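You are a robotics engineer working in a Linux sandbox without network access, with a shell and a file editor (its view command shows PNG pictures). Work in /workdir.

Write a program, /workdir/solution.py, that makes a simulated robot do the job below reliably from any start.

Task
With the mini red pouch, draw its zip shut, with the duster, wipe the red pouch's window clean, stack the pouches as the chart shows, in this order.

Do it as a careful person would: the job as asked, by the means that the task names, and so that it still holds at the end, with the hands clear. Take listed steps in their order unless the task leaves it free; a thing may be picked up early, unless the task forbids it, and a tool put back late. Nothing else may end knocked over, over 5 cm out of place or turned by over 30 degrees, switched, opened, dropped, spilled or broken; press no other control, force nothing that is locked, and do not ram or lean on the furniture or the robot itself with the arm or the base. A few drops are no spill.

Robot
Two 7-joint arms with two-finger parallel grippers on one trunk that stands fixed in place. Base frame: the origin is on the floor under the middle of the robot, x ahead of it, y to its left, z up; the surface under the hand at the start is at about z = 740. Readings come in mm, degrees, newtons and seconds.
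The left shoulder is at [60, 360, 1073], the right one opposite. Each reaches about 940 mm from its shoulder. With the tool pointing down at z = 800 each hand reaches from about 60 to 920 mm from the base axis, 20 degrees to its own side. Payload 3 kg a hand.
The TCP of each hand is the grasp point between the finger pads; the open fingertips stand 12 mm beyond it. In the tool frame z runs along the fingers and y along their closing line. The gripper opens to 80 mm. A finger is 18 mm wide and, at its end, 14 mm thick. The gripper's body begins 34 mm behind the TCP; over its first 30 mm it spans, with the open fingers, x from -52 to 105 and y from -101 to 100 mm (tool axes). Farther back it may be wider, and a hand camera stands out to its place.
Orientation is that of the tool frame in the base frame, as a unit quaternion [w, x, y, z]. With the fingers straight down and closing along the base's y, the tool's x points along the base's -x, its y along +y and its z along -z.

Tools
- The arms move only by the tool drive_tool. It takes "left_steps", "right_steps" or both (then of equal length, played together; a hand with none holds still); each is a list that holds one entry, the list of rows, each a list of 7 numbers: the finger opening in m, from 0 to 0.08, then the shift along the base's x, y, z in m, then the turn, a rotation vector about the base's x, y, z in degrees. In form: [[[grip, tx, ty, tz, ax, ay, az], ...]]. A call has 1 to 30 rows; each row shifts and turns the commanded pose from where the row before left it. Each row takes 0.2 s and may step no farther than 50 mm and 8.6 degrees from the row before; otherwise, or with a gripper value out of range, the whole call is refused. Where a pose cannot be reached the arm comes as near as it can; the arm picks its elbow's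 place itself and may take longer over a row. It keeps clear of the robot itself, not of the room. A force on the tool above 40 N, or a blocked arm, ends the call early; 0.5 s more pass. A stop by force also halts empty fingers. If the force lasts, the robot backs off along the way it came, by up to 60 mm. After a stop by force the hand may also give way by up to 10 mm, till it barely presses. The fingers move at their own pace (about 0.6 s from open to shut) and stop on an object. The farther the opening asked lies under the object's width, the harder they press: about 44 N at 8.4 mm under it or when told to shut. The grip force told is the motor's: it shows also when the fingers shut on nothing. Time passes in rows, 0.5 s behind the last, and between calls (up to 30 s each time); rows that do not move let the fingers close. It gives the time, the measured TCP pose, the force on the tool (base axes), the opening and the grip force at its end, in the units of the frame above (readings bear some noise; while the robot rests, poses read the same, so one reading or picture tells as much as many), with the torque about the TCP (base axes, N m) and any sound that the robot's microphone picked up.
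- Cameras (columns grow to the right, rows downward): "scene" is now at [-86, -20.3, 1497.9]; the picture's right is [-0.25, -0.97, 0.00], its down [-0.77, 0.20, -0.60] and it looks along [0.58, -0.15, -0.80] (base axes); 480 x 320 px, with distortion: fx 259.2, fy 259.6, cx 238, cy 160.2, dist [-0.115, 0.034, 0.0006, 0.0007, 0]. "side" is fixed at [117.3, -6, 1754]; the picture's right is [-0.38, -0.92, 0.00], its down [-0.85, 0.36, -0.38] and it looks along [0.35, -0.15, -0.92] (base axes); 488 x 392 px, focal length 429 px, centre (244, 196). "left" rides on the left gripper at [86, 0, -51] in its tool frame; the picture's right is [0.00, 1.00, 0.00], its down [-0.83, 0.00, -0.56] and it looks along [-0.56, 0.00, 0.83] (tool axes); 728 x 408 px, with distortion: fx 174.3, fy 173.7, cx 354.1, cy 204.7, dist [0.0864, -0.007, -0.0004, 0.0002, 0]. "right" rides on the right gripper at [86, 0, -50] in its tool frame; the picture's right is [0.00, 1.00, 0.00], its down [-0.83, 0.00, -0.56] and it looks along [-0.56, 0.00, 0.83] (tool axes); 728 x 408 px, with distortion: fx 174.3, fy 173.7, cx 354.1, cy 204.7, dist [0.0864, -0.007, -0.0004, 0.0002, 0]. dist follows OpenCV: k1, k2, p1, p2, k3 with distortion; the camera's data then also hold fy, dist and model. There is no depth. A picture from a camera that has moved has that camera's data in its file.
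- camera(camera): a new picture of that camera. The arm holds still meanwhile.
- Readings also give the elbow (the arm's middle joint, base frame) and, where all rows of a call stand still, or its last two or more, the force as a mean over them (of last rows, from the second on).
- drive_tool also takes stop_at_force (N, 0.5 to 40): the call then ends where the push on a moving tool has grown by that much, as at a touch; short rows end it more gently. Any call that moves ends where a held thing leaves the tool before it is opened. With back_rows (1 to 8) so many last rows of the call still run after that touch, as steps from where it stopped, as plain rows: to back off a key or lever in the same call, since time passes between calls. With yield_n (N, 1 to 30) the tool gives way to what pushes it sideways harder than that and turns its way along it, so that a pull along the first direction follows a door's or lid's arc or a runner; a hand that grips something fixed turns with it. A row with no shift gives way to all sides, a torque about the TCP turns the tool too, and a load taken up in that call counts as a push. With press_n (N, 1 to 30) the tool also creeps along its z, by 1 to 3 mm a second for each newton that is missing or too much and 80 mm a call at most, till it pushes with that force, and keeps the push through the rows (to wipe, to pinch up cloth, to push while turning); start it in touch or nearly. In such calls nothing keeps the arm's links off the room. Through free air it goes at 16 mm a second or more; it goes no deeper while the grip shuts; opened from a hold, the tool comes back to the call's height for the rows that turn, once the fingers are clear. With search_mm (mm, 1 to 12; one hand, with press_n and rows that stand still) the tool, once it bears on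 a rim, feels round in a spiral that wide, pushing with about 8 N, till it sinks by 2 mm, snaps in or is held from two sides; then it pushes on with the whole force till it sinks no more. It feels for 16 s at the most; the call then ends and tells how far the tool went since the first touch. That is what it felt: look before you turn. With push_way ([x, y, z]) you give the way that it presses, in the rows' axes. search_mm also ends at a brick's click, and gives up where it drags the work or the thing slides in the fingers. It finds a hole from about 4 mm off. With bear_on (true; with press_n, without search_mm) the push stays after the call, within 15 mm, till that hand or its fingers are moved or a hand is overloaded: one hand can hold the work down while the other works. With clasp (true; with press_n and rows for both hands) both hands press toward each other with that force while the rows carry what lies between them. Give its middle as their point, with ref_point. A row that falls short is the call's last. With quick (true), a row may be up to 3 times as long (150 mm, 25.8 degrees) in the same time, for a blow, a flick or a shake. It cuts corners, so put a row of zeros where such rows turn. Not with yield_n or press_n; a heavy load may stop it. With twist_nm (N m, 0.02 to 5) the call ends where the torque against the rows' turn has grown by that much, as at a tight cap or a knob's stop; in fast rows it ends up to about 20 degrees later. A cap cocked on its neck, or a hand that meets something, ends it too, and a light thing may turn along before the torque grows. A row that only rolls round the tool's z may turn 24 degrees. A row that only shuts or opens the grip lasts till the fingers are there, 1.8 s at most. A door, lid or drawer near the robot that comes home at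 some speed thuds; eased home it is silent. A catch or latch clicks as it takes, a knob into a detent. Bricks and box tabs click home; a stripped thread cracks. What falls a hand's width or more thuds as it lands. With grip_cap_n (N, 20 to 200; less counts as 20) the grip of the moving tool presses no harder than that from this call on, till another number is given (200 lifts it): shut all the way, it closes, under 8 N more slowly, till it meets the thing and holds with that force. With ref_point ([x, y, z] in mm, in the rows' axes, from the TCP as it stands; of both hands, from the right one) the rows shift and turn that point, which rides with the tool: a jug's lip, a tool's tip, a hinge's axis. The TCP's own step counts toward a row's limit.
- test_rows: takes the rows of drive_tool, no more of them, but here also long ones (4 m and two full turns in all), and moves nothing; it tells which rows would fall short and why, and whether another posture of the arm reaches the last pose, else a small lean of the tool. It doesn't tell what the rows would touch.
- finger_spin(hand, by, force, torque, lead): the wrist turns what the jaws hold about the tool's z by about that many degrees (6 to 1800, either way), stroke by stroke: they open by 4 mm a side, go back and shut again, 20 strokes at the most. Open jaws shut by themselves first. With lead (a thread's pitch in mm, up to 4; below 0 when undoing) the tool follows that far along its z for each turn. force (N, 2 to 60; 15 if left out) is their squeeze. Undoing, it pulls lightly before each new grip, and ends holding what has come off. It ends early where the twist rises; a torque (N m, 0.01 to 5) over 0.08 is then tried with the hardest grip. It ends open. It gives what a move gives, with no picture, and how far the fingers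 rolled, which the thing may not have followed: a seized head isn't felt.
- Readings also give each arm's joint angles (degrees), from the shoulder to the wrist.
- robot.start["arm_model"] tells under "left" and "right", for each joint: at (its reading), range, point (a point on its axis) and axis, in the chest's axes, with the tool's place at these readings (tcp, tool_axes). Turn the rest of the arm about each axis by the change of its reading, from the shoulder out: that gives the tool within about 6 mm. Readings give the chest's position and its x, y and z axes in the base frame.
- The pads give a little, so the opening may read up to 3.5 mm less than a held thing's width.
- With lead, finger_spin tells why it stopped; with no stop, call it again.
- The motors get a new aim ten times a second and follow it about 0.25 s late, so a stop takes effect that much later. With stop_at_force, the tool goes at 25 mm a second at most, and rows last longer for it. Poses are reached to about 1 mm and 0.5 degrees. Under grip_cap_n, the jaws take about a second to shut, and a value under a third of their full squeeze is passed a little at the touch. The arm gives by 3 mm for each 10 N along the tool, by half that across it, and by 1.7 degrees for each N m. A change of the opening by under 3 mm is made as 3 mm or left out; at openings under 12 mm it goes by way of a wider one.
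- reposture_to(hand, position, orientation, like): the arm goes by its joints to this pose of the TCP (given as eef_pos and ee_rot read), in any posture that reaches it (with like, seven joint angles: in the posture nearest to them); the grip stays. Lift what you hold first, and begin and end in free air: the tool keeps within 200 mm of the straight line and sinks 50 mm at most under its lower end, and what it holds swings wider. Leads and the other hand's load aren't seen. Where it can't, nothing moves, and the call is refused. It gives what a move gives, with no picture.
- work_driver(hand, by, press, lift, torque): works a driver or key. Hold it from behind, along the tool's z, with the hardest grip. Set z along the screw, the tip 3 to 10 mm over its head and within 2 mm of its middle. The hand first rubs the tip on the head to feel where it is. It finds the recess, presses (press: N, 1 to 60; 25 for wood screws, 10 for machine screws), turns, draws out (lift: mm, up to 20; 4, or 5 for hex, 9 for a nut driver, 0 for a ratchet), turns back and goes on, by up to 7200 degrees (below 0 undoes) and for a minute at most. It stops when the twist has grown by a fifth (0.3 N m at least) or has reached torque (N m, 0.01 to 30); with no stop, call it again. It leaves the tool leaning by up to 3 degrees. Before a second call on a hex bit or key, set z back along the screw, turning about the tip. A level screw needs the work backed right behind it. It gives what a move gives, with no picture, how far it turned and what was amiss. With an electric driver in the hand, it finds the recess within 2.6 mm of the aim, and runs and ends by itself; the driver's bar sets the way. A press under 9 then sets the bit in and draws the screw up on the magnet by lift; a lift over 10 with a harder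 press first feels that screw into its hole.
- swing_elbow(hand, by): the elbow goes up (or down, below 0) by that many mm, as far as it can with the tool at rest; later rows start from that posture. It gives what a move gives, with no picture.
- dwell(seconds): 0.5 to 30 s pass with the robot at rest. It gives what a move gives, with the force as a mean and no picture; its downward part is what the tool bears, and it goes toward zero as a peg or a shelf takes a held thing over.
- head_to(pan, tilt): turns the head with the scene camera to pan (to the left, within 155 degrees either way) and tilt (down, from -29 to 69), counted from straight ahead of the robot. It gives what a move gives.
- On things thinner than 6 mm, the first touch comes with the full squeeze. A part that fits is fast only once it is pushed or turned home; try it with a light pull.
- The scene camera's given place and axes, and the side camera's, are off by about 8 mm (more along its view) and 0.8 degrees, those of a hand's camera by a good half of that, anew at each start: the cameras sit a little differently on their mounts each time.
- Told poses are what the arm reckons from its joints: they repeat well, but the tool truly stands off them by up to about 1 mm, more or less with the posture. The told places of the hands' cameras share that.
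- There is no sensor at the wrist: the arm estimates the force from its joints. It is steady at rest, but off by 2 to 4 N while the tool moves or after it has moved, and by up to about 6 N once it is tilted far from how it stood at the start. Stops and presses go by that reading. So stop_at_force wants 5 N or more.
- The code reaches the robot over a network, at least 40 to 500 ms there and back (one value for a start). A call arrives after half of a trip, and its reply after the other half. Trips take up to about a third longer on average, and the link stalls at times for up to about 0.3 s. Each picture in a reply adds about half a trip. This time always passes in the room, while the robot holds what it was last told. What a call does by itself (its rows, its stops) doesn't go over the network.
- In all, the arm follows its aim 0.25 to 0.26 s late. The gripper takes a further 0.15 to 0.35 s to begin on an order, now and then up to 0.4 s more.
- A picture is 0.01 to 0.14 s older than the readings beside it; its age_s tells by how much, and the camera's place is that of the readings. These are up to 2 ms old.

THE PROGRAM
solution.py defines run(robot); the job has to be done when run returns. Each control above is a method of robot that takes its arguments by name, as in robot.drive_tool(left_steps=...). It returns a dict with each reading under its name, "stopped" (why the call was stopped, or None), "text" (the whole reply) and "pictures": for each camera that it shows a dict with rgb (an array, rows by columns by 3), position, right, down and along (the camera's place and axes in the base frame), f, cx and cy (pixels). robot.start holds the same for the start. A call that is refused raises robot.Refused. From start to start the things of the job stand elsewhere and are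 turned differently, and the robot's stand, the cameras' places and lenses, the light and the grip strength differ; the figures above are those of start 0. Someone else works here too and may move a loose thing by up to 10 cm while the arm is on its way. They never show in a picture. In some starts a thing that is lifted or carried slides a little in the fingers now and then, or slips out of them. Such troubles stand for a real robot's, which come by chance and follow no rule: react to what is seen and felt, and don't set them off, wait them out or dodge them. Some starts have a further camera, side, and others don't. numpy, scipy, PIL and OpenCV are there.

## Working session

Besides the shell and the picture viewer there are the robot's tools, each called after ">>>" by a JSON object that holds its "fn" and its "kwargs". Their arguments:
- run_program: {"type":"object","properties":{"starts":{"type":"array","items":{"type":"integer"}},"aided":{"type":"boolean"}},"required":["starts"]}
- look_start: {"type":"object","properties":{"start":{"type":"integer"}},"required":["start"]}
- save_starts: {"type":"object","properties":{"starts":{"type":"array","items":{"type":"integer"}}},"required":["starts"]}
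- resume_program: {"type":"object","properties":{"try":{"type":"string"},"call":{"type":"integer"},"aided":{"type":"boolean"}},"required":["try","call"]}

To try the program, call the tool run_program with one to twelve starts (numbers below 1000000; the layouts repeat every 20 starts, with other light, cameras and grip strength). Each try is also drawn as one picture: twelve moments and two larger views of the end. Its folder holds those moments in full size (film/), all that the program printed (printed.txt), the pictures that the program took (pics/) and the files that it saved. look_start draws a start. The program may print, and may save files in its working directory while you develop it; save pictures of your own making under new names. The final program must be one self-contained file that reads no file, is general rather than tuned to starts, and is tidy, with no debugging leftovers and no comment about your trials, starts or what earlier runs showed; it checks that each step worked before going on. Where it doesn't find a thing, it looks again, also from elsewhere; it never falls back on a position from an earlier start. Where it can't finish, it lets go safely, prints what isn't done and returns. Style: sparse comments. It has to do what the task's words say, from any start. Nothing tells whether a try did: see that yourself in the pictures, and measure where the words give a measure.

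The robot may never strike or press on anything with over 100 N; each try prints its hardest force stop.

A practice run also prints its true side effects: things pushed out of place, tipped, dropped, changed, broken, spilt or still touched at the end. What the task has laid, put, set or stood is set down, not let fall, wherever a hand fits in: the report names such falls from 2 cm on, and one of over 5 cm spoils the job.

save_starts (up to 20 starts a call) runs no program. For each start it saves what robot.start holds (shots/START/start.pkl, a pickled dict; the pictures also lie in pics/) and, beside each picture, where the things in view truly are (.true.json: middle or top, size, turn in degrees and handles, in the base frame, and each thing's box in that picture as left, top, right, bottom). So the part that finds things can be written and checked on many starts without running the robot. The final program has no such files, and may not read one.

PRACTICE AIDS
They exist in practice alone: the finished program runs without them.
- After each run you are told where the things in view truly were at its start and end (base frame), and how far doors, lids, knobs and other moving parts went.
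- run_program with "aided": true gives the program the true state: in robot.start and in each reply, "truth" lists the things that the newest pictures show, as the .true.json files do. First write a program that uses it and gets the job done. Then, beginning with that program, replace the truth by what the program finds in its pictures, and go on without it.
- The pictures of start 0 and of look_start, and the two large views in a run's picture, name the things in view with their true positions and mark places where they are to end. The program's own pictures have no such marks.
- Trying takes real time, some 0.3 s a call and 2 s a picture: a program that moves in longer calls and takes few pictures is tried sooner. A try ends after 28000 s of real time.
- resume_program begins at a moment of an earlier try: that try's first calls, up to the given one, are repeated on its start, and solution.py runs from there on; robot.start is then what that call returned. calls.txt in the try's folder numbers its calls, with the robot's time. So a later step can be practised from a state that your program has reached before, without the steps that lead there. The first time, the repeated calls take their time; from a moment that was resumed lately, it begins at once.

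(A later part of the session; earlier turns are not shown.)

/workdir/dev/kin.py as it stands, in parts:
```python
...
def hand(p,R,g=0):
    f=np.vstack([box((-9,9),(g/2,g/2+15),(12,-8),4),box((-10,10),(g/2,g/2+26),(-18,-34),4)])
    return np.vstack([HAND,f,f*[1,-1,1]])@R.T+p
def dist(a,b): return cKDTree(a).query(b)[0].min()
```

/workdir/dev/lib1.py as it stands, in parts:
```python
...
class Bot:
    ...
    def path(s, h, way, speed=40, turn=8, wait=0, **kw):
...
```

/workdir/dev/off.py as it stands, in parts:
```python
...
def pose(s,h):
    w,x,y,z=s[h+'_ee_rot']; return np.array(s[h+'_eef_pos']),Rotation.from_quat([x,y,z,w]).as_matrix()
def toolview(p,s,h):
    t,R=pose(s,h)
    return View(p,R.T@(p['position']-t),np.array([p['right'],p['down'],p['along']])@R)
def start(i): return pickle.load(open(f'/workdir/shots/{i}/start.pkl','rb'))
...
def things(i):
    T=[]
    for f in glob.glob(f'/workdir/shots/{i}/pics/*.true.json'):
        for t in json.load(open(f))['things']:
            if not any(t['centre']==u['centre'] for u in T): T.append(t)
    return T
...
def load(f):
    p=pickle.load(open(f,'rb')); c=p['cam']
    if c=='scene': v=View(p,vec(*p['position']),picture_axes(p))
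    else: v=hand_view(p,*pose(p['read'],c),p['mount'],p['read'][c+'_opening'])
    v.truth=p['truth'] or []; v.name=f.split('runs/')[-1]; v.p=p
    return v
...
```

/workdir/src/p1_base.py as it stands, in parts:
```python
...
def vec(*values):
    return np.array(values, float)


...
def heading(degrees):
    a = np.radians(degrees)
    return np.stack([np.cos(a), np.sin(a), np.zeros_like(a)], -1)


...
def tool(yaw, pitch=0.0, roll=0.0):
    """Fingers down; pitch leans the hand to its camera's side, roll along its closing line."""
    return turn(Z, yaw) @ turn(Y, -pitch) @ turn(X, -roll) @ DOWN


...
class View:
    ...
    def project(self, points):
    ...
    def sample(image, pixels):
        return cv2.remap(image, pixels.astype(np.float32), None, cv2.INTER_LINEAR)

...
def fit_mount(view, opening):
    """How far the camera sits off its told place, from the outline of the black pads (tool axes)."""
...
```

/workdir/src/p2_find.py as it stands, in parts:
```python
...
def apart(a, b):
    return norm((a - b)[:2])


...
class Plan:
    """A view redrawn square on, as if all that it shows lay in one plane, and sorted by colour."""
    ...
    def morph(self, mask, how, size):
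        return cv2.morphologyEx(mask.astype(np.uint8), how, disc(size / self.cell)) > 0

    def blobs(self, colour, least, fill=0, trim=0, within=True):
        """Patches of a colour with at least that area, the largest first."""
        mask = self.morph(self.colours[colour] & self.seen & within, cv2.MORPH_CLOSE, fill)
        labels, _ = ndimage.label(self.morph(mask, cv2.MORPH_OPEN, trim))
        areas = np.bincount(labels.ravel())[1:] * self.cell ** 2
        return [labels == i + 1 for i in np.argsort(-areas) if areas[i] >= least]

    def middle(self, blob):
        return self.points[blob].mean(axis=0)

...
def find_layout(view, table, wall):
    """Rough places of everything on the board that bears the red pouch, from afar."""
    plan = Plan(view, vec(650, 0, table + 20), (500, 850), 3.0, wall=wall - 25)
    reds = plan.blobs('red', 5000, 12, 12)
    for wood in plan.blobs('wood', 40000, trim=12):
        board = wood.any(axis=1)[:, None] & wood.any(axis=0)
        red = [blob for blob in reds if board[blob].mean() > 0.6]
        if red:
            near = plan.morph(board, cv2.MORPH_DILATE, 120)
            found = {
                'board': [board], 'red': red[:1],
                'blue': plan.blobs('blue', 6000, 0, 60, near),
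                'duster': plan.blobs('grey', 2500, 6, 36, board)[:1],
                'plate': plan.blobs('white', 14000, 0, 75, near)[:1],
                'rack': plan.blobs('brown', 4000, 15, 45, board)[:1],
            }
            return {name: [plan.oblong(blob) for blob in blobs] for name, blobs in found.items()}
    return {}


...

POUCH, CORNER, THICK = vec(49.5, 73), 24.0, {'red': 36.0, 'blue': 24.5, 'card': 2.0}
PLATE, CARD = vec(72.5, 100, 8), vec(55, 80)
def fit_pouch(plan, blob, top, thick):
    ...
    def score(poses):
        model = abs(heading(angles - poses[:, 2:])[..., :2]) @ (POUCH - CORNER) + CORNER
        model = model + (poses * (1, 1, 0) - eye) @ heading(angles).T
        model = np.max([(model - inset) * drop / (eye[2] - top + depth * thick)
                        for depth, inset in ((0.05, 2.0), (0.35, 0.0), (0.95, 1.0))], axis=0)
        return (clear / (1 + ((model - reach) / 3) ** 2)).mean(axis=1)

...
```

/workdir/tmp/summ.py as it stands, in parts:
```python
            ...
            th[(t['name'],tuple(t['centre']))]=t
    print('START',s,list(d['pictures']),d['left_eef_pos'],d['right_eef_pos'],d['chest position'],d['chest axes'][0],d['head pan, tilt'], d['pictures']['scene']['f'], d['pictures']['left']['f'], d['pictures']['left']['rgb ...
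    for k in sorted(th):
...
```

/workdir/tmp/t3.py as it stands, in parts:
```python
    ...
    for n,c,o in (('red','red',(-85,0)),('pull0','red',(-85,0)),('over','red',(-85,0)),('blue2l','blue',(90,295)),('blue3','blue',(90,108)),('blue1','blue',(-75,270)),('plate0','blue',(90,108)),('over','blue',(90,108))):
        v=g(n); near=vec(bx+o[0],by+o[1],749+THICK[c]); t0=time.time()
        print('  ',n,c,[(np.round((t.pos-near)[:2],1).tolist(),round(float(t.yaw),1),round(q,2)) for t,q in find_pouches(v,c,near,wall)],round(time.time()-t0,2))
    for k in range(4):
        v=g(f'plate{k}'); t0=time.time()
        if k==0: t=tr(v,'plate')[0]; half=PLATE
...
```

View /workdir/tmp/m1.png

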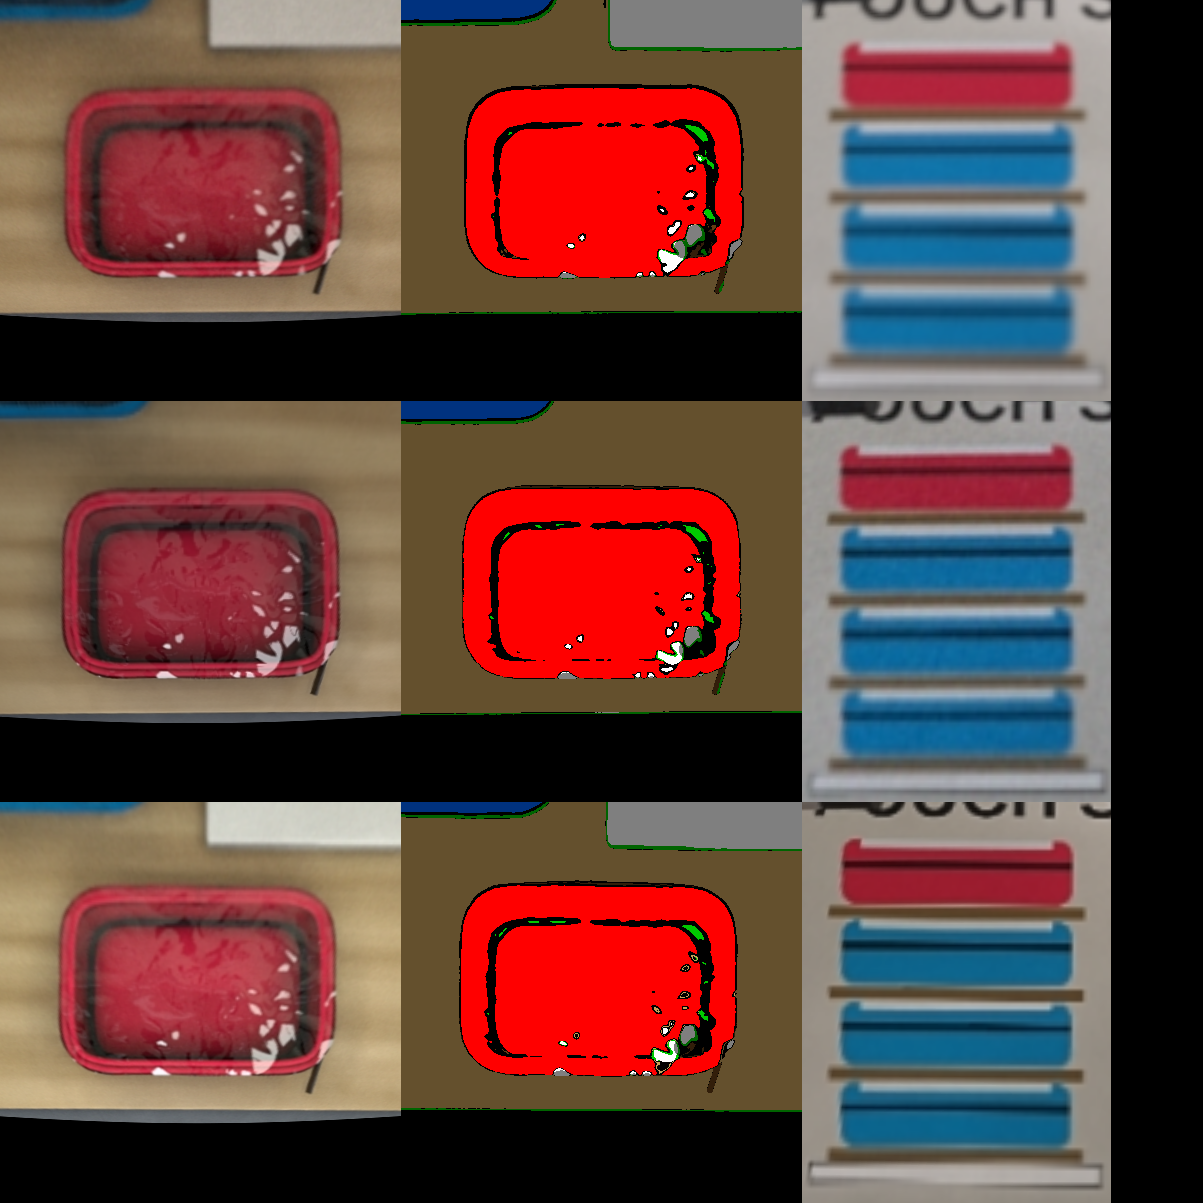

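```bash
cd /workdir; cat > tmp/t5.py <<'E'
exec(open('/workdir/dev/off.py').read())
from scipy.optimize import least_squares
BX={0:(455,-140),1:(505,-90),9:(655,-40)}
A=np.arange(0.,360,10); D={'red':[],'blue':[]}
for s,(bx,by) in BX.items():
    for f in sorted(glob.glob(f'/workdir/runs/013_start{s}/*.pkl')):
        if 'head' in f or 'chart' in f: continue
        v=load(f)
        for c,o in (('red',(-85,0)),('blue',(90,295)),('blue',(90,108)),('blue',(-75,270))):
            near=vec(bx+o[0],by+o[1],749+THICK[c])
            if apart(near,v.eye)>1.25*(v.eye[2]-near[2]): continue
            pl=Plan(v,near-Z*12,(220,240),wall=bx+230)
            B=[b for b in pl.blobs(c,4000,13) if apart(pl.middle(b),near)<60]
            if not B: continue
            b=B[0]; rim=b&~ndimage.binary_erosion(b); reach=(pl.points[rim]-v.eye)@heading(A).T
            clear=pl.morph(pl.seen,cv2.MORPH_ERODE,16)[rim][reach.argmax(0)]
            D[c].append((v.name,v.eye,near,reach.max(0),clear))
for c in D:
    def res(p,d):
        _,eye,near,reach,clear=d; a,b,r,dx,dy,yaw,i0,i2=p
        m=abs(heading(A-yaw)[:,:2])@(vec(a,b)-r)+r+(near+(dx,dy,0)-eye)@heading(A).T
        drop=eye[2]-near[2]+12
        return clear*(np.max([(m-i)*drop/(eye[2]-near[2]+dp*THICK[c]) for dp,i in ((0.05,0),(0.95,i2))],0)-reach)
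    o=least_squares(lambda p:np.concatenate([res(p,d) for d in D[c]]),[53,78,26,0,0,0,1,1],loss='soft_l1'); print(c,o.x)
    for d in D[c]: r=res(o.x,d); print('  ',d[0],d[4].sum(),np.round(r[::2]).astype(int))
for s,(bx,by) in BX.items():
    v=load(glob.glob(f'/workdir/runs/013_start{s}/*_chart0.pkl')[0]); pl=Plan(v,vec(bx+238,by+235,880),(56,45),2,(Z,Y)); r,g,b=v.sample(v.log,v.project(pl.points)).mean(1).T
    print(np.round((r-b)*100).astype(int)); print(np.round((g-b)*100).astype(int))
E
python tmp/t5.py
```

```text
red [52.63 77.52 26.71 -0.69 -0.22 -0.25  1.   -0.65]
   013_start0/005_over.pkl 31 [ 3  5  5  5  4  2  0  0  0  0 -4 -3 -3 -3 -1  0  2  2]
   013_start0/014_red.pkl 36 [ 1  2  2  2  2  1  1  0 -1 -2  0 -2  0 -1  0  0  0  0]
   013_start0/016_pull0.pkl 36 [ 0  2  2  3  4  4  3  2  1  0  0 -1 -1 -2 -1 -1 -2 -1]
   013_start0/036_card0a.pkl 12 [ 2  4  0  0  0  0  0  0  0  0  0  0  0  0 -2 -1  0  1]
   013_start1/005_over.pkl 34 [ 2  2  1  0 -1 -2 -3 -3  0 -3 -3 -1 -1 -1  0  1  2  2]
   013_start1/014_red.pkl 36 [ 1  0  0  0  0 -1 -1 -1 -1 -2  0 -1  1  0  1  0  0  0]
   013_start1/016_pull0.pkl 31 [ 0  0  0  0  1  0  0  0  0 -1  0 -1  1 -1  0 -1 -1 -1]
   013_start1/036_card0a.pkl 12 [2 1 0 0 0 0 0 0 0 0 0 0 0 0 0 0 1 1]
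   013_start1/093_blue3.pkl 15 [ 0 -1 -1  1  2  3  2  1  0  0  0  0  0  0  0  0  0  0]
   013_start9/005_over.pkl 35 [-5 -5 -5 -5 -4 -2  0  1  3  5  4  5  4  3  2  0 -1 -3]
   013_start9/014_red.pkl 36 [-2 -3 -3 -3 -2 -2 -1  0  1  1  2  2  5  3  3  2  0 -1]
   013_start9/016_pull0.pkl 36 [-4 -4 -6 -6 -4 -4 -3 -1  0  0  1  1  3  2  2  1  0 -1]
   013_start9/036_card0a.pkl 13 [-4 -4 -5  0  0  0  0  0  0  0  0  0  0  0  0 -1 -2 -2]
blue [50.89 75.32 23.98 -0.56  0.94 -0.83 98.54 -3.51]
   013_start0/009_blue2l.pkl 36 [-2 -1 -3 -2 -2 -1 -1 -1 -1  0  2  2  2  2  0  2  1  0]
   013_start0/009_blue2l.pkl 36 [ 0  0 -1 -1  0  0 -1 -1 -1  2  3  3  3  3  2  2  4  1]
   013_start0/034_plate0.pkl 18 [ 2  0  0  0  0  0  0  0  0  0 -1 -3 -3 -3 -1  0  0  0]
   013_start0/053_plate1.pkl 19 [ 2  0  0  0  0  0  0  0  0  0 -1 -3 -3 -2 -1  1  1  1]
   013_start0/072_plate2.pkl 27 [   2  -49  -99 -134 -150    0    0    0    0   -1   -1   -3   -3   -2    0    1    1    1]
   013_start1/009_blue2l.pkl 36 [ 1  1  1  2  2  1  0 -1 -2  0 -1 -1 -1  0  0  0  2  1]
   013_start1/034_plate0.pkl 18 [ 2  0  0  0  0  0  0  0  0  0 -1 -1 -1 -1  1  1  2  1]
   013_start1/053_plate1.pkl 18 [ 1  0  0  0  0  0  0  0  0  0  0 -1 -1 -1  1  1  2  0]
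   013_start1/072_plate2.pkl 18 [ 1  0  0  0  0  0  0  0  0  0  0 -1 -1 -1  1  1  2  0]
   013_start1/091_plate3.pkl 18 [ 1  0  0  0  0  0  0  0  0  0  0 -1 -1  0  1  2  2  0]
   013_start1/096_blue1.pkl 36 [-1  4  2  2  1  2  0  1  1  0  1  0 -1 -1 -3 -2 -3 -3]
   013_start1/096_blue1.pkl 36 [-1  1  2  2  2  3  2  1  0  0 -1 -2 -3 -4 -3 -3 -4 -3]
   013_start9/009_blue2l.pkl 36 [-2 -1 -1 -1  0  1  0  1  1  1  1  1  0  0 -1 -1 -1 -2]
   013_start9/009_blue2l.pkl 36 [-1 -1 -1  0  1 -1  1  1  2  3  3  3  3  3  2  1  2  1]
   013_start9/034_plate0.pkl 27 [  -4  -60 -108 -140 -152    0    0    0    0    5    4    3    2    2    2    1   -1   -3]
[   4    3    2    1    1    1    2    4    7   10    7   -1  -17  -40  -66  -97 -129 -160 -183 -196 -202 -198 -191 -182 -176 -175 -179 -167 -148 -120  -93  -67  -43  -26  -12   -1    7    8    2
  -15  -39  -68 -104 -141 -171 -193 -200 -199 -193 -182 -171 -166 -165 -165 -148 -124  -98]
[  2   1   0   0  -1  -1   0   1   2   4   4   1  -5 -13 -20 -26 -30 -33 -35 -36 -36 -36 -35 -35 -35 -36 -37 -36 -35 -31 -27 -21 -15 -10  -5   0   3   4   2  -6 -13 -21 -28 -32 -35 -36 -36 -36 -36
 -35 -35 -35 -36 -37 -35 -32 -29]
[  -2   -4   -5   -5   -5   -3   -2    2    6    9    4   -8  -33  -62  -95 -133 -169 -196 -210 -216 -214 -205 -193 -183 -187 -199 -199 -180 -148 -120  -90  -57  -35  -18   -5    5    9    6  -12
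  -39  -72 -113 -155 -188 -210 -215 -213 -206 -194 -178 -169 -169 -185 -176 -156 -133 -107]
[ -1  -3  -3  -4  -3  -3  -2   1   3   6   4   0  -9 -17 -25 -31 -35 -37 -38 -38 -38 -38 -37 -37 -38 -40 -40 -38 -35 -31 -26 -19 -13  -7  -2   4   6   6  -2 -11 -20 -29 -34 -37 -38 -38 -38 -38 -37
 -36 -36 -37 -39 -39 -37 -34 -30]
[  11   11   10    9    8    7    6    6    6    9   14   23   29   33   14  -10  -41  -79 -121 -161 -186 -202 -205 -203 -196 -178 -161 -146 -155 -158 -148 -132 -112  -83  -50  -23   -5   10   24
   36   22   -2  -34  -76 -121 -163 -188 -197 -201 -200 -192 -176 -158 -145 -163 -171 -163]
[  6   6   6   5   4   3   3   3   3   5   7  13  18  21  13   4  -7 -16 -24 -28 -30 -31 -32 -31 -31 -30 -29 -29 -32 -33 -30 -27 -24 -19 -12  -5   1   8  16  24  18   8  -4 -15 -23 -28 -30 -31 -31
 -31 -31 -30 -29 -29 -32 -33 -31]
```

```bash
cd /workdir; sed -i 's/vec(49.5, 73), 24.0/vec(52.5, 77.5), 27.0/; s/((0.05, 2.0), (0.35, 0.0), (0.95, 1.0))/((0.05, 0.0), (0.95, 0.0))/' src/p2_find.py; cat > tmp/t6.py <<'E'
exec(open('/workdir/dev/off.py').read())
from scipy.optimize import least_squares
BX={0:(455,-140),1:(505,-90),9:(655,-40)}
A=np.arange(0.,360,10); D=[]
for si,(s,(bx,by)) in enumerate(BX.items()):
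    for f in sorted(glob.glob(f'/workdir/runs/013_start{s}/*.pkl')):
        if 'head' in f or 'chart' in f: continue
        v=load(f)
        if v.p['cam']!='right': continue
        pos,rot=pose(v.p['read'],'right')
        for c,o in (('red',(-85,0)),('blue',(90,295)),('blue',(90,108)),('blue',(-75,270))):
            near=vec(bx+o[0],by+o[1],749+THICK[c])
            if apart(near,v.eye)>1.25*(v.eye[2]-near[2]): continue
            pl=Plan(v,near-Z*12,(220,240),wall=bx+230)
            B=[b for b in pl.blobs(c,4000,13) if apart(pl.middle(b),near)<30]
            if not B: continue
            b=B[0]; rim=b&~ndimage.binary_erosion(b); reach=(pl.points[rim]-v.eye)@heading(A).T
            clear=pl.morph(pl.seen,cv2.MORPH_ERODE,16)[rim][reach.argmax(0)]
            D.append((v.name,si,c,v.eye,near,pl.points[rim][reach.argmax(0)],clear,pos,rot))
def res(p,d):
    _,si,c,eye,near,pts,clear,pos,rot=d; a,b,r,dx,dy,yaw,i2=p[:7] if c=='red' else p[7:14]
    Q=Rotation.from_rotvec(rot@p[14+3*si:17+3*si],degrees=True).as_matrix(); pv=pos+rot[:,2]*4
    eye=pv+Q@(eye-pv); ray=(pts-pv)@Q.T+pv-eye; drop=eye[2]-near[2]+12; reach=(ray/-ray[:,2:]*drop*heading(A)).sum(1)
    m=abs(heading(A-yaw)[:,:2])@(vec(a,b)-r)+r+(near+(dx,dy,0)-eye)@heading(A).T
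    return clear*(np.max([(m-i)*drop/(eye[2]-near[2]+dp*THICK[c]) for dp,i in ((0.05,0),(0.95,i2))],0)-reach)
o=least_squares(lambda p:np.concatenate([res(p,d) for d in D]),[53,78,26,0,0,0,1]*2+[0]*9,loss='soft_l1'); print(o.x[:7],o.x[7:14],o.x[14:].reshape(3,3))
for d in D: r=res(o.x,d); print('  ',d[0],d[2],d[6].sum(),np.round(r[::2]).astype(int))
for s in BX:
    st=start(s); print(s,[fit_mount(toolview(st['pictures'][h],st,h),80) for h in ('right',)])
E
python tmp/t6.py
```

```text
[52.71 77.4  26.61  0.04  0.34 -0.29 -0.93] [51.94 76.17 25.82 -0.58 -0.82  0.43 -1.66] [[-0.5  -0.79  0.25]
 [ 0.08 -0.47  0.32]
 [ 0.4   0.66 -0.15]]
   013_start0/005_over.pkl red 31 [-1  1  0  0  0  0  0  0  0  0  0  1  0  0  1  1  1 -1]
   013_start0/014_red.pkl red 36 [ 0  0  0  0  1  1  1  0  0 -1  1  0  2  0  1  1  0  0]
   013_start0/016_pull0.pkl red 36 [ 1  0  0  0  0  1  0  0  0 -1  0 -1  0 -1  1  0  0  0]
   013_start0/036_card0a.pkl red 12 [ 1  0  0  0  0  0  0  0  0  0  0  0  0  0 -1 -1 -1  0]
   013_start1/005_over.pkl red 34 [ 0  0  0 -1  0  0  0  0  0  0 -1  1  0 -1  0 -1  0  0]
   013_start1/014_red.pkl red 36 [ 1  0  0  0  1  0  0  0 -1 -1  0 -1  1 -1  0  0  0  0]
   013_start1/016_pull0.pkl red 31 [ 0 -1 -1 -1  0  0  0  0  0 -1  0 -1  1 -1  0 -1 -1  0]
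   013_start1/034_plate0.pkl blue 18 [ 0  0  0  0  0  0  0  0  0  0  0  0  0  0  0  0  1 -1]
   013_start1/036_card0a.pkl red 12 [ 1  0  0  0  0  0  0  0  0  0  0  0  0  0 -1 -1  0  0]
   013_start1/072_plate2.pkl blue 18 [-1  0  0  0  0  0  0  0  0  0  1  0  0  1  0  0  0 -2]
   013_start1/096_blue1.pkl blue 36 [ 0  1  0  0  0  0 -1 -1  0 -1 -1 -1 -1  0 -1  0  0  0]
   013_start1/096_blue1.pkl blue 36 [ 0  0  0  0  0  0  0  1  1  1  0  0  0  0  0  0 -1  0]
   013_start9/005_over.pkl red 35 [-1  0  0  0  0  0  0  0  0  0 -1  1  0  0  1  0  1  0]
   013_start9/014_red.pkl red 36 [ 0  1  0  0  0  0 -1 -1 -1 -1  0 -1  2  0  1  1  1  0]
   013_start9/016_pull0.pkl red 36 [-2 -1 -2 -1  0 -1  0  0  0 -1  0  0  1  0  1  0 -1 -1]
   013_start9/036_card0a.pkl red 13 [ 0  1  0  0  0  0  0  0  0  0  0  0  0  0 -1 -1 -1  0]
0 [(array([ 1.75, -1.75,  2.25]), 0.7232932448387146)]
1 [(array([ 1.88, -2.5 , -8.75]), 0.791980504989624)]
9 [(array([-1.  , -0.62,  6.62]), 0.7461933493614197)]
```

```bash
cd /workdir; sed -i 's/vec(52.5, 77.5), 27.0/vec(52.3, 76.8), 26.0/; s/((0.05, 0.0), (0.95, 0.0))/((0.05, 0.0), (0.95, -1.2))/' src/p2_find.py; python - <<'E'
s=open('/workdir/tmp/t3.py').read()
s=s.replace("        v=g(n); near=","        if not glob.glob(f'/workdir/runs/013_start{s}/*_{n}.pkl'): continue\n        v=g(n); near=").replace("        v=g(f'plate{k}');","        if not glob.glob(f'/workdir/runs/013_start{s}/*_plate{k}.pkl'): continue\n        v=g(f'plate{k}');")
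open('/workdir/tmp/t3.py','w').write(s)
E
python tmp/t3.py
```

```text
head bar [ 610.     85.51 1075.17]
0 bar [ 242.5   234.61 1026.33] ['blue blue blue card red', 'blue blue blue card red'] 0.051267385482788086
   red red [([-1.5, -1.0], 0.5, 0.98)] 0.03
   pull0 red [([-0.5, -2.5], 0.5, 0.98)] 0.03
   over red [([-4.5, -2.5], 0.5, 0.84)] 0.03
   blue2l blue [([0.5, 2.5], 0.0, 0.86), ([-164.0, -21.5], 0.0, 0.72), ([-0.5, -185.5], 0.0, 0.5)] 0.04
   plate0 blue [([-9.7, 73.2], -7.4, 0.06)] 0.03
   over blue [([8.8, 95.8], -19.5, 0.09), ([-172.5, 157.5], 1.5, 0.53)] 0.03
   sheet 0 [-2.  -2.5] 0.5 1.0 0.2
   sheet 1 [-1.5 -1.5] -0.5 1.0 0.16
   sheet 2 [ 0.5 -2. ] 0.0 1.0 0.16
   up card0a [-1.  2.] -326.0 1.25 0.7 0.07
   up card1a [-1.    2.75] -326.0 2.25 0.63 0.06
   up card2a [23. 43.] -326.0 1.0 0.45 0.06
   up card0b [9.5  0.75] -254.0 0.25 0.67 0.07
   up plate0 [30.5   0.25] -290.0 0.25 0.51 0.07
   up plate2 [ 35.   108.25] -326.0 2.25 0.39 0.07
   up over [-2.    0.25] -326.0 0.25 0.72 0.06
   up duster [-11.5   0. ] -290.0 -3.75 0.46 0.06
head bar [ 660.    129.61 1089.91]
1 bar [ 242.31  235.54 1026.29] ['blue blue blue card red', 'blue blue blue card red'] 0.03720355033874512
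   red red [([-1.0, 0.0], 0.5, 0.93)] 0.02
   pull0 red [([0.0, -0.5], 0.5, 0.83)] 0.02
   over red [([-3.0, 1.0], -0.5, 0.86)] 0.02
   blue2l blue [([-16.0, -86.5], -19.5, 0.09), ([-165.0, -24.5], -0.5, 0.76)] 0.03
   blue3 blue [([-15.5, 92.5], 20.0, 0.09), ([-165.0, 159.0], 1.0, 0.44)] 0.03
   blue1 blue [([0.0, -2.0], 0.0, 0.93), ([163.5, 24.0], 0.5, 0.87)] 0.03
   plate0 blue [([-7.2, 22.7], -5.0, 0.08)] 0.02
   over blue [([-16.6, 52.8], 15.7, 0.09), ([-171.0, 161.5], 1.0, 0.6)] 0.03
   sheet 0 [-2.5  0. ] 0.5 1.0 0.17
   sheet 1 [-2.  0.] 0.5 1.0 0.13
   sheet 2 [-2.  0.] 0.5 1.0 0.13
   sheet 3 [0.5 0. ] 0.5 1.0 0.12
   up card0a [-1.5  5. ] -326.0 1.0 0.71 0.06
   up card1a [-2.    1.75] -326.0 -0.5 0.54 0.06
   up card2a [21.  48.5] -326.0 4.0 0.46 0.06
   up card0b [12.    1.25] -254.0 0.0 0.69 0.06
   up plate0 [73.    3.75] -290.0 -0.75 0.35 0.06
   up plate2 [ 58.   112.25] -326.0 2.0 0.35 0.06
   up plate3 [ 58.5 129.5] -362.0 3.5 0.4 0.06
   up over [-1.5   3.25] -326.0 0.5 0.77 0.06
   up duster [-14.     2.25] -290.0 -3.75 0.38 0.07
head bar [ 810.    177.06 1081.87]
9 bar [ 241.72  236.32 1029.6 ] ['card blue card blue card blue card red', 'card blue card blue card blue card red'] 0.04456686973571777
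   red red [([1.0, 2.0], -0.5, 0.98)] 0.02
   pull0 red [([1.5, 3.5], -1.0, 0.85)] 0.03
   over red [([3.5, 3.0], -0.5, 0.94)] 0.02
   blue2l blue [([0.5, 1.0], 0.0, 0.88), ([-163.5, -22.5], -1.0, 0.72), ([-1.0, -188.0], 0.0, 0.52)] 0.04
   plate0 blue [([17.5, 87.5], -18.0, 0.09)] 0.03
   over blue [([21.0, 93.5], -19.0, 0.09), ([-161.1, 164.7], 1.4, 0.58)] 0.03
   sheet 0 [0.  1.5] -0.5 1.0 0.19
   sheet 1 [2. 2.] -0.5 1.0 0.15
   sheet 2 [2.5 1. ] -0.5 0.97 0.15
   sheet 3 [1.5 3. ] -1.0 0.88 0.16
   up card0a [-1.5   3.25] -325.0 -0.5 0.74 0.06
   up card1a [-1.5   2.75] -325.0 -0.25 0.67 0.06
   up card2a [-1.5  1.5] -325.0 -1.0 0.58 0.06
   up card0b [18.   1.5] -253.0 -0.75 0.65 0.07
   up plate0 [19.5  5. ] -289.0 -0.5 0.54 0.06
   up plate2 [ 34.   108.25] -325.0 -0.25 0.39 0.06
   up plate3 [ 35. 119.] -361.0 -2.25 0.43 0.07
   up over [0.   1.25] -289.0 -0.75 0.74 0.06
   up duster [-11.    -0.75] -289.0 -4.75 0.54 0.06
```

>>> {"fn": "save_starts", "kwargs": {"starts": [20,21,22,23,24,25,26,27,28,29,30,31,32,33,34,35,36,37,38,39]}}

```text
shots/20: start.pkl, pics/000_scene.true.json, pics/000_right.true.json, pics/000_left.true.json, pics/000_side.true.json
shots/21: start.pkl, pics/000_scene.true.json, pics/000_right.true.json, pics/000_left.true.json, pics/000_side.true.json
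shots/22: start.pkl, pics/000_scene.true.json, pics/000_right.true.json, pics/000_left.true.json, pics/000_side.true.json
shots/23: start.pkl, pics/000_scene.true.json, pics/000_right.true.json, pics/000_left.true.json, pics/000_side.true.json
shots/24: start.pkl, pics/000_scene.true.json, pics/000_right.true.json, pics/000_left.true.json, pics/000_side.true.json
shots/25: start.pkl, pics/000_scene.true.json, pics/000_right.true.json, pics/000_left.true.json, pics/000_side.true.json
shots/26: start.pkl, pics/000_scene.true.json, pics/000_right.true.json, pics/000_left.true.json, pics/000_side.true.json
shots/27: start.pkl, pics/000_scene.true.json, pics/000_right.true.json, pics/000_left.true.json, pics/000_side.true.json
shots/28: start.pkl, pics/000_scene.true.json, pics/000_right.true.json, pics/000_left.true.json, pics/000_side.true.json
shots/29: start.pkl, pics/000_scene.true.json, pics/000_right.true.json, pics/000_left.true.json, pics/000_side.true.json
shots/30: start.pkl, pics/000_scene.true.json, pics/000_right.true.json, pics/000_left.true.json, pics/000_side.true.json
shots/31: start.pkl, pics/000_scene.true.json, pics/000_right.true.json, pics/000_left.true.json, pics/000_side.true.json
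shots/32: start.pkl, pics/000_scene.true.json, pics/000_right.true.json, pics/000_left.true.json, pics/000_side.true.json
shots/33: start.pkl, pics/000_scene.true.json, pics/000_right.true.json, pics/000_left.true.json, pics/000_side.true.json
shots/34: start.pkl, pics/000_scene.true.json, pics/000_right.true.json, pics/000_left.true.json, pics/000_side.true.json
shots/35: start.pkl, pics/000_scene.true.json, pics/000_right.true.json, pics/000_left.true.json, pics/000_side.true.json
shots/36: start.pkl, pics/000_scene.true.json, pics/000_right.true.json, pics/000_left.true.json, pics/000_side.true.json
shots/37: start.pkl, pics/000_scene.true.json, pics/000_right.true.json, pics/000_left.true.json, pics/000_side.true.json
shots/38: start.pkl, pics/000_scene.true.json, pics/000_right.true.json, pics/000_left.true.json, pics/000_side.true.json
shots/39: start.pkl, pics/000_scene.true.json, pics/000_right.true.json, pics/000_left.true.json, pics/000_side.true.json
```

```bash
cd /workdir; cat > tmp/t7.py <<'E'
import sys; sys.path.insert(0,'/workdir/dev')
import kin
exec(open('/workdir/dev/off.py').read())
def track(s, off):
    a, bb, r = 49.5, 73, 24
    t=np.clip(abs(s)-(a-r),0,r*np.pi/2)/r; e=max(abs(s)-(a-r)-r*np.pi/2,0); sg=np.sign(s)
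    return vec(sg*(min(abs(s),a-r)+(r+off)*np.sin(t)),-bb+r-(r+off)*np.cos(t)+e,0),90+sg*np.degrees(t)
def rpose(s,p0,p1):
    p,a=track(s,3); a=np.clip(a,90,155); return p-13*heading(a)+Z*768, tool(a,np.interp(s,(-34,50),(p0,p1)))
for p0,p1 in ((0,0),(-8,0),(-8,10),(0,10)):
    RH=[kin.hand(*rpose(s,p0,p1)) for s in (-34,0,25,40,55,72)]
    for pos,ang in (((-5,33),(-50,17,0)),((-5,33),(-50,10,0)),((-5,33),(-60,12,0)),((0,38),(-55,12,0)),((0,38),(-65,15,0))):
        d=[kin.dist(r,kin.hand(vec(*pos,768),tool(*ang),50)) for r in RH]
        up=[kin.dist(RH[0],kin.hand(vec(*pos,768)+o,tool(*ang),50)) for o in ((0,0,45),(0,60,60),(0,160,160),(0,0,160))]
        print(p0,p1,pos,ang,np.round(d),np.round(up),'lowest cam',kin.hand(vec(*pos,765),tool(*ang))[:len(kin.HAND),2].min().round())
E
python tmp/t7.py
```

```text
0 0 (-5, 33) (-50, 17, 0) [ 5. 14. 13. 36. 25. 13.] [  4.  55. 154.   7.] lowest cam 768.0
0 0 (-5, 33) (-50, 10, 0) [ 1.  8.  7. 29. 18.  5.] [  3.  51. 147.   1.] lowest cam 782.0
0 0 (-5, 33) (-60, 12, 0) [13. 22. 23. 32. 13.  2.] [ 16.  68. 164.  17.] lowest cam 778.0
0 0 (0, 38) (-55, 12, 0) [ 7. 20. 20. 34. 21.  7.] [ 10.  63. 160.  10.] lowest cam 778.0
0 0 (0, 38) (-65, 15, 0) [26. 31. 32. 37. 12.  1.] [ 27.  82. 180.  30.] lowest cam 772.0
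-8 0 (-5, 33) (-50, 17, 0) [ 2.  9. 11. 35. 25. 13.] [  2.  43. 121.   1.] lowest cam 768.0
-8 0 (-5, 33) (-50, 10, 0) [ 1.  2.  4. 28. 18.  5.] [  2.  34. 114.   1.] lowest cam 782.0
-8 0 (-5, 33) (-60, 12, 0) [ 6. 17. 20. 31. 13.  2.] [  6.  55. 132.   1.] lowest cam 778.0
-8 0 (0, 38) (-55, 12, 0) [ 3. 15. 17. 33. 21.  7.] [  3.  48. 127.   2.] lowest cam 778.0
-8 0 (0, 38) (-65, 15, 0) [17. 26. 29. 36. 12.  1.] [ 16.  69. 147.   3.] lowest cam 772.0
-8 10 (-5, 33) (-50, 17, 0) [ 2. 13. 19. 44. 35. 22.] [  2.  43. 121.   1.] lowest cam 768.0
-8 10 (-5, 33) (-50, 10, 0) [ 1.  7. 12. 36. 27. 14.] [  2.  34. 114.   1.] lowest cam 782.0
-8 10 (-5, 33) (-60, 12, 0) [ 6. 21. 28. 40. 22.  8.] [  6.  55. 132.   1.] lowest cam 778.0
-8 10 (0, 38) (-55, 12, 0) [ 3. 19. 25. 42. 30. 16.] [  3.  48. 127.   2.] lowest cam 778.0
-8 10 (0, 38) (-65, 15, 0) [17. 31. 37. 45. 20.  5.] [ 16.  69. 147.   3.] lowest cam 772.0
0 10 (-5, 33) (-50, 17, 0) [ 5. 18. 21. 45. 35. 22.] [  4.  55. 154.   7.] lowest cam 768.0
0 10 (-5, 33) (-50, 10, 0) [ 1. 12. 15. 37. 27. 14.] [  3.  51. 147.   1.] lowest cam 782.0
0 10 (-5, 33) (-60, 12, 0) [13. 26. 30. 41. 22.  8.] [ 16.  68. 164.  17.] lowest cam 778.0
0 10 (0, 38) (-55, 12, 0) [ 7. 24. 28. 43. 30. 16.] [ 10.  63. 160.  10.] lowest cam 778.0
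0 10 (0, 38) (-65, 15, 0) [26. 36. 39. 46. 20.  5.] [ 27.  82. 180.  30.] lowest cam 772.0
```

```bash
cd /workdir; python - <<'E'
s=open('/workdir/tmp/t7.py').read()
s=s.replace("np.clip(a,90,155)","np.clip(a,85,145)").replace("((0,0),(-8,0),(-8,10),(0,10))","((-8,12),(0,12),(-8,16))").replace("(((-5,33),(-50,17,0)),((-5,33),(-50,10,0)),((-5,33),(-60,12,0)),((0,38),(-55,12,0)),((0,38),(-65,15,0)))","(((-4,35),(-62,15,0)),((-4,35),(-66,15,0)),((-4,35),(-70,15,0)),((-4,35),(-66,12,0)),((-4,35),(-66,18,0)))")
exec(s)
for i in range(20):
    a,b=things(i),things(i+20); o=[]
    for n in ('board','red pouch','plate','duster'):
        ta,tb=[[t for t in T if n in t['name']] for T in (a,b)]
        o.append((n,ta[0]['centre'],(np.array(tb[0]['centre'])-ta[0]['centre']).tolist()) if ta and tb else None)
    print(i,[x[2] for x in o if x],start(i+20)['left_eef_pos'],start(i)['left_eef_pos'],start(i+20)['right_eef_pos'])
E
```

```text
-8 12 (-4, 35) (-62, 15, 0) [12. 28. 35. 46. 36. 21.] [ 11.  64. 141.   1.] lowest cam 772.0
-8 12 (-4, 35) (-66, 15, 0) [17. 28. 37. 45. 33. 18.] [ 16.  70. 148.   3.] lowest cam 772.0
-8 12 (-4, 35) (-70, 15, 0) [19. 29. 38. 44. 27. 11.] [ 16.  70. 153.   3.] lowest cam 772.0
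-8 12 (-4, 35) (-66, 12, 0) [14. 25. 33. 42. 30. 15.] [ 12.  66. 144.   1.] lowest cam 778.0
-8 12 (-4, 35) (-66, 18, 0) [21. 32. 40. 49. 37. 22.] [ 18.  72. 151.   2.] lowest cam 766.0
0 12 (-4, 35) (-62, 15, 0) [21. 33. 37. 47. 36. 21.] [ 21.  74. 172.  24.] lowest cam 772.0
0 12 (-4, 35) (-66, 15, 0) [26. 33. 39. 46. 33. 18.] [ 27.  82. 179.  28.] lowest cam 772.0
0 12 (-4, 35) (-70, 15, 0) [29. 34. 40. 45. 27. 11.] [ 30.  88. 186.  28.] lowest cam 772.0
0 12 (-4, 35) (-66, 12, 0) [22. 30. 35. 43. 30. 15.] [ 25.  80. 176.  26.] lowest cam 778.0
0 12 (-4, 35) (-66, 18, 0) [29. 37. 42. 49. 37. 22.] [ 29.  84. 182.  31.] lowest cam 766.0
-8 16 (-4, 35) (-62, 15, 0) [12. 30. 38. 50. 40. 25.] [ 11.  64. 141.   1.] lowest cam 772.0
-8 16 (-4, 35) (-66, 15, 0) [17. 30. 39. 49. 37. 22.] [ 16.  70. 148.   3.] lowest cam 772.0
-8 16 (-4, 35) (-70, 15, 0) [19. 31. 41. 47. 30. 16.] [ 16.  70. 153.   3.] lowest cam 772.0
-8 16 (-4, 35) (-66, 12, 0) [14. 27. 36. 45. 34. 19.] [ 12.  66. 144.   1.] lowest cam 778.0
-8 16 (-4, 35) (-66, 18, 0) [21. 33. 43. 52. 41. 26.] [ 18.  72. 151.   2.] lowest cam 766.0
0 [[0.0, 0.0, 0.0], [0.0, 0.0, 0.0], [0.0, 0.0, 0.0], [0.0, 0.0, 0.0]] [524.4, 31.6, 1023.9] [622.2, -44.1, 1003.9] [392.6, -389.5, 1026.6]
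1 [[0.0, 0.0, 0.0], [0.0, 0.0, 0.0], [0.0, 0.0, 0.0], [0.0, 0.0, 0.0]] [480.7, 63.9, 1037.1] [566.7, 18.0, 1080.5] [516.7, -407.7, 1068.3]
2 [[0.0, 0.0, 0.0], [0.0, 0.0, 0.0], [0.0, 0.0, 0.0], [0.0, 0.0, 0.0]] [598.6, -16.9, 1020.4] [676.1, 23.3, 999.2] [472.6, -394.5, 1062.0]
3 [[0.0, 0.0, 0.0], [0.0, 0.0, 0.0], [0.0, 0.0, 0.0], [0.0, 0.0, 0.0]] [637.5, -15.6, 993.2] [483.5, -39.0, 1025.2] [410.0, -531.9, 1017.7]
4 [[0.0, 0.0, 0.0], [0.0, 0.0, 0.0], [0.0, 0.0, 0.0], [0.0, 0.0, 0.0]] [482.7, 51.9, 1018.8] [535.8, 115.8, 1026.1] [526.8, -387.9, 1073.4]
5 [[0.0, 0.0, 0.0], [0.0, 0.0, 0.0], [0.0, 0.0, 0.0], [0.0, 0.0, 0.0]] [482.3, 50.2, 1036.8] [408.4, 38.9, 1069.6] [478.5, -362.1, 1078.7]
6 [[0.0, 0.0, 0.0], [0.0, 0.0, 0.0], [0.0, 0.0, 0.0], [0.0, 0.0, 0.0]] [554.2, 147.3, 1048.2] [569.8, 110.7, 983.9] [590.0, -336.7, 1012.7]
7 [[0.0, 0.0, 0.0], [0.0, 0.0, 0.0], [0.0, 0.0, 0.0], [0.0, 0.0, 0.0]] [484.8, -17.7, 1023.4] [685.2, 33.9, 1052.3] [457.4, -495.8, 1065.7]
8 [[0.0, 0.0, 0.0], [0.0, 0.0, 0.0], [0.0, 0.0, 0.0], [0.0, 0.0, 0.0]] [408.3, 42.1, 1084.2] [484.1, 35.5, 1045.0] [405.1, -361.7, 1040.6]
9 [[0.0, 0.0, 0.0], [0.0, 0.0, 0.0], [0.0, 0.0, 0.0], [0.0, 0.0, 0.0]] [499.1, 163.8, 1081.0] [479.6, 74.0, 995.1] [514.2, -334.6, 1025.4]
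10 [[0.0, 0.0, 0.0], [0.0, 0.0, 0.0], [0.0, 0.0, 0.0], [0.0, 0.0, 0.0]] [482.5, 53.1, 1026.1] [610.5, 100.0, 1072.7] [456.2, -377.8, 1090.2]
11 [[0.0, 0.0, 0.0], [0.0, 0.0, 0.0], [0.0, 0.0, 0.0], [0.0, 0.0, 0.0]] [625.9, 4.8, 1073.5] [592.8, -21.8, 1072.7] [480.4, -455.4, 1092.1]
12 [[0.0, 0.0, 0.0], [0.0, 0.0, 0.0], [0.0, 0.0, 0.0], [0.0, 0.0, 0.0]] [481.3, 62.5, 1008.8] [696.4, 46.8, 1007.4] [478.8, -390.0, 1026.6]
13 [[0.0, 0.0, 0.0], [0.0, 0.0, 0.0], [0.0, 0.0, 0.0], [0.0, 0.0, 0.0]] [622.9, 30.7, 1059.0] [532.3, 22.5, 1053.8] [442.9, -509.1, 1079.7]
14 [[0.0, 0.0, 0.0], [0.0, 0.0, 0.0], [0.0, 0.0, 0.0], [0.0, 0.0, 0.0]] [409.3, 32.8, 1057.7] [531.5, 42.4, 1045.9] [440.6, -374.6, 1085.9]
15 [[0.0, 0.0, 0.0], [0.0, 0.0, 0.0], [0.0, 0.0, 0.0], [0.0, 0.0, 0.0]] [533.2, 149.8, 1018.7] [522.8, 138.2, 1007.8] [558.0, -367.3, 1078.5]
16 [[0.0, 0.0, 0.0], [0.0, 0.0, 0.0], [0.0, 0.0, 0.0], [0.0, 0.0, 0.0]] [652.9, 205.1, 1090.6] [603.1, 142.1, 1004.5] [513.0, -317.5, 1072.3]
17 [[0.0, 0.0, 0.0], [0.0, 0.0, 0.0], [0.0, 0.0, 0.0], [0.0, 0.0, 0.0]] [408.1, 44.8, 1086.0] [634.2, 169.1, 1072.7] [494.6, -348.5, 1067.1]
18 [[0.0, 0.0, 0.0], [0.0, 0.0, 0.0], [0.0, 0.0, 0.0], [0.0, 0.0, 0.0]] [670.6, 186.3, 1049.4] [480.9, 62.1, 1038.4] [603.6, -323.4, 992.0]
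19 [[0.0, 0.0, 0.0], [0.0, 0.0, 0.0], [0.0, 0.0, 0.0], [0.0, 0.0, 0.0]] [404.9, 63.1, 1087.5] [545.4, 146.8, 1052.3] [486.2, -323.5, 1033.4]
```

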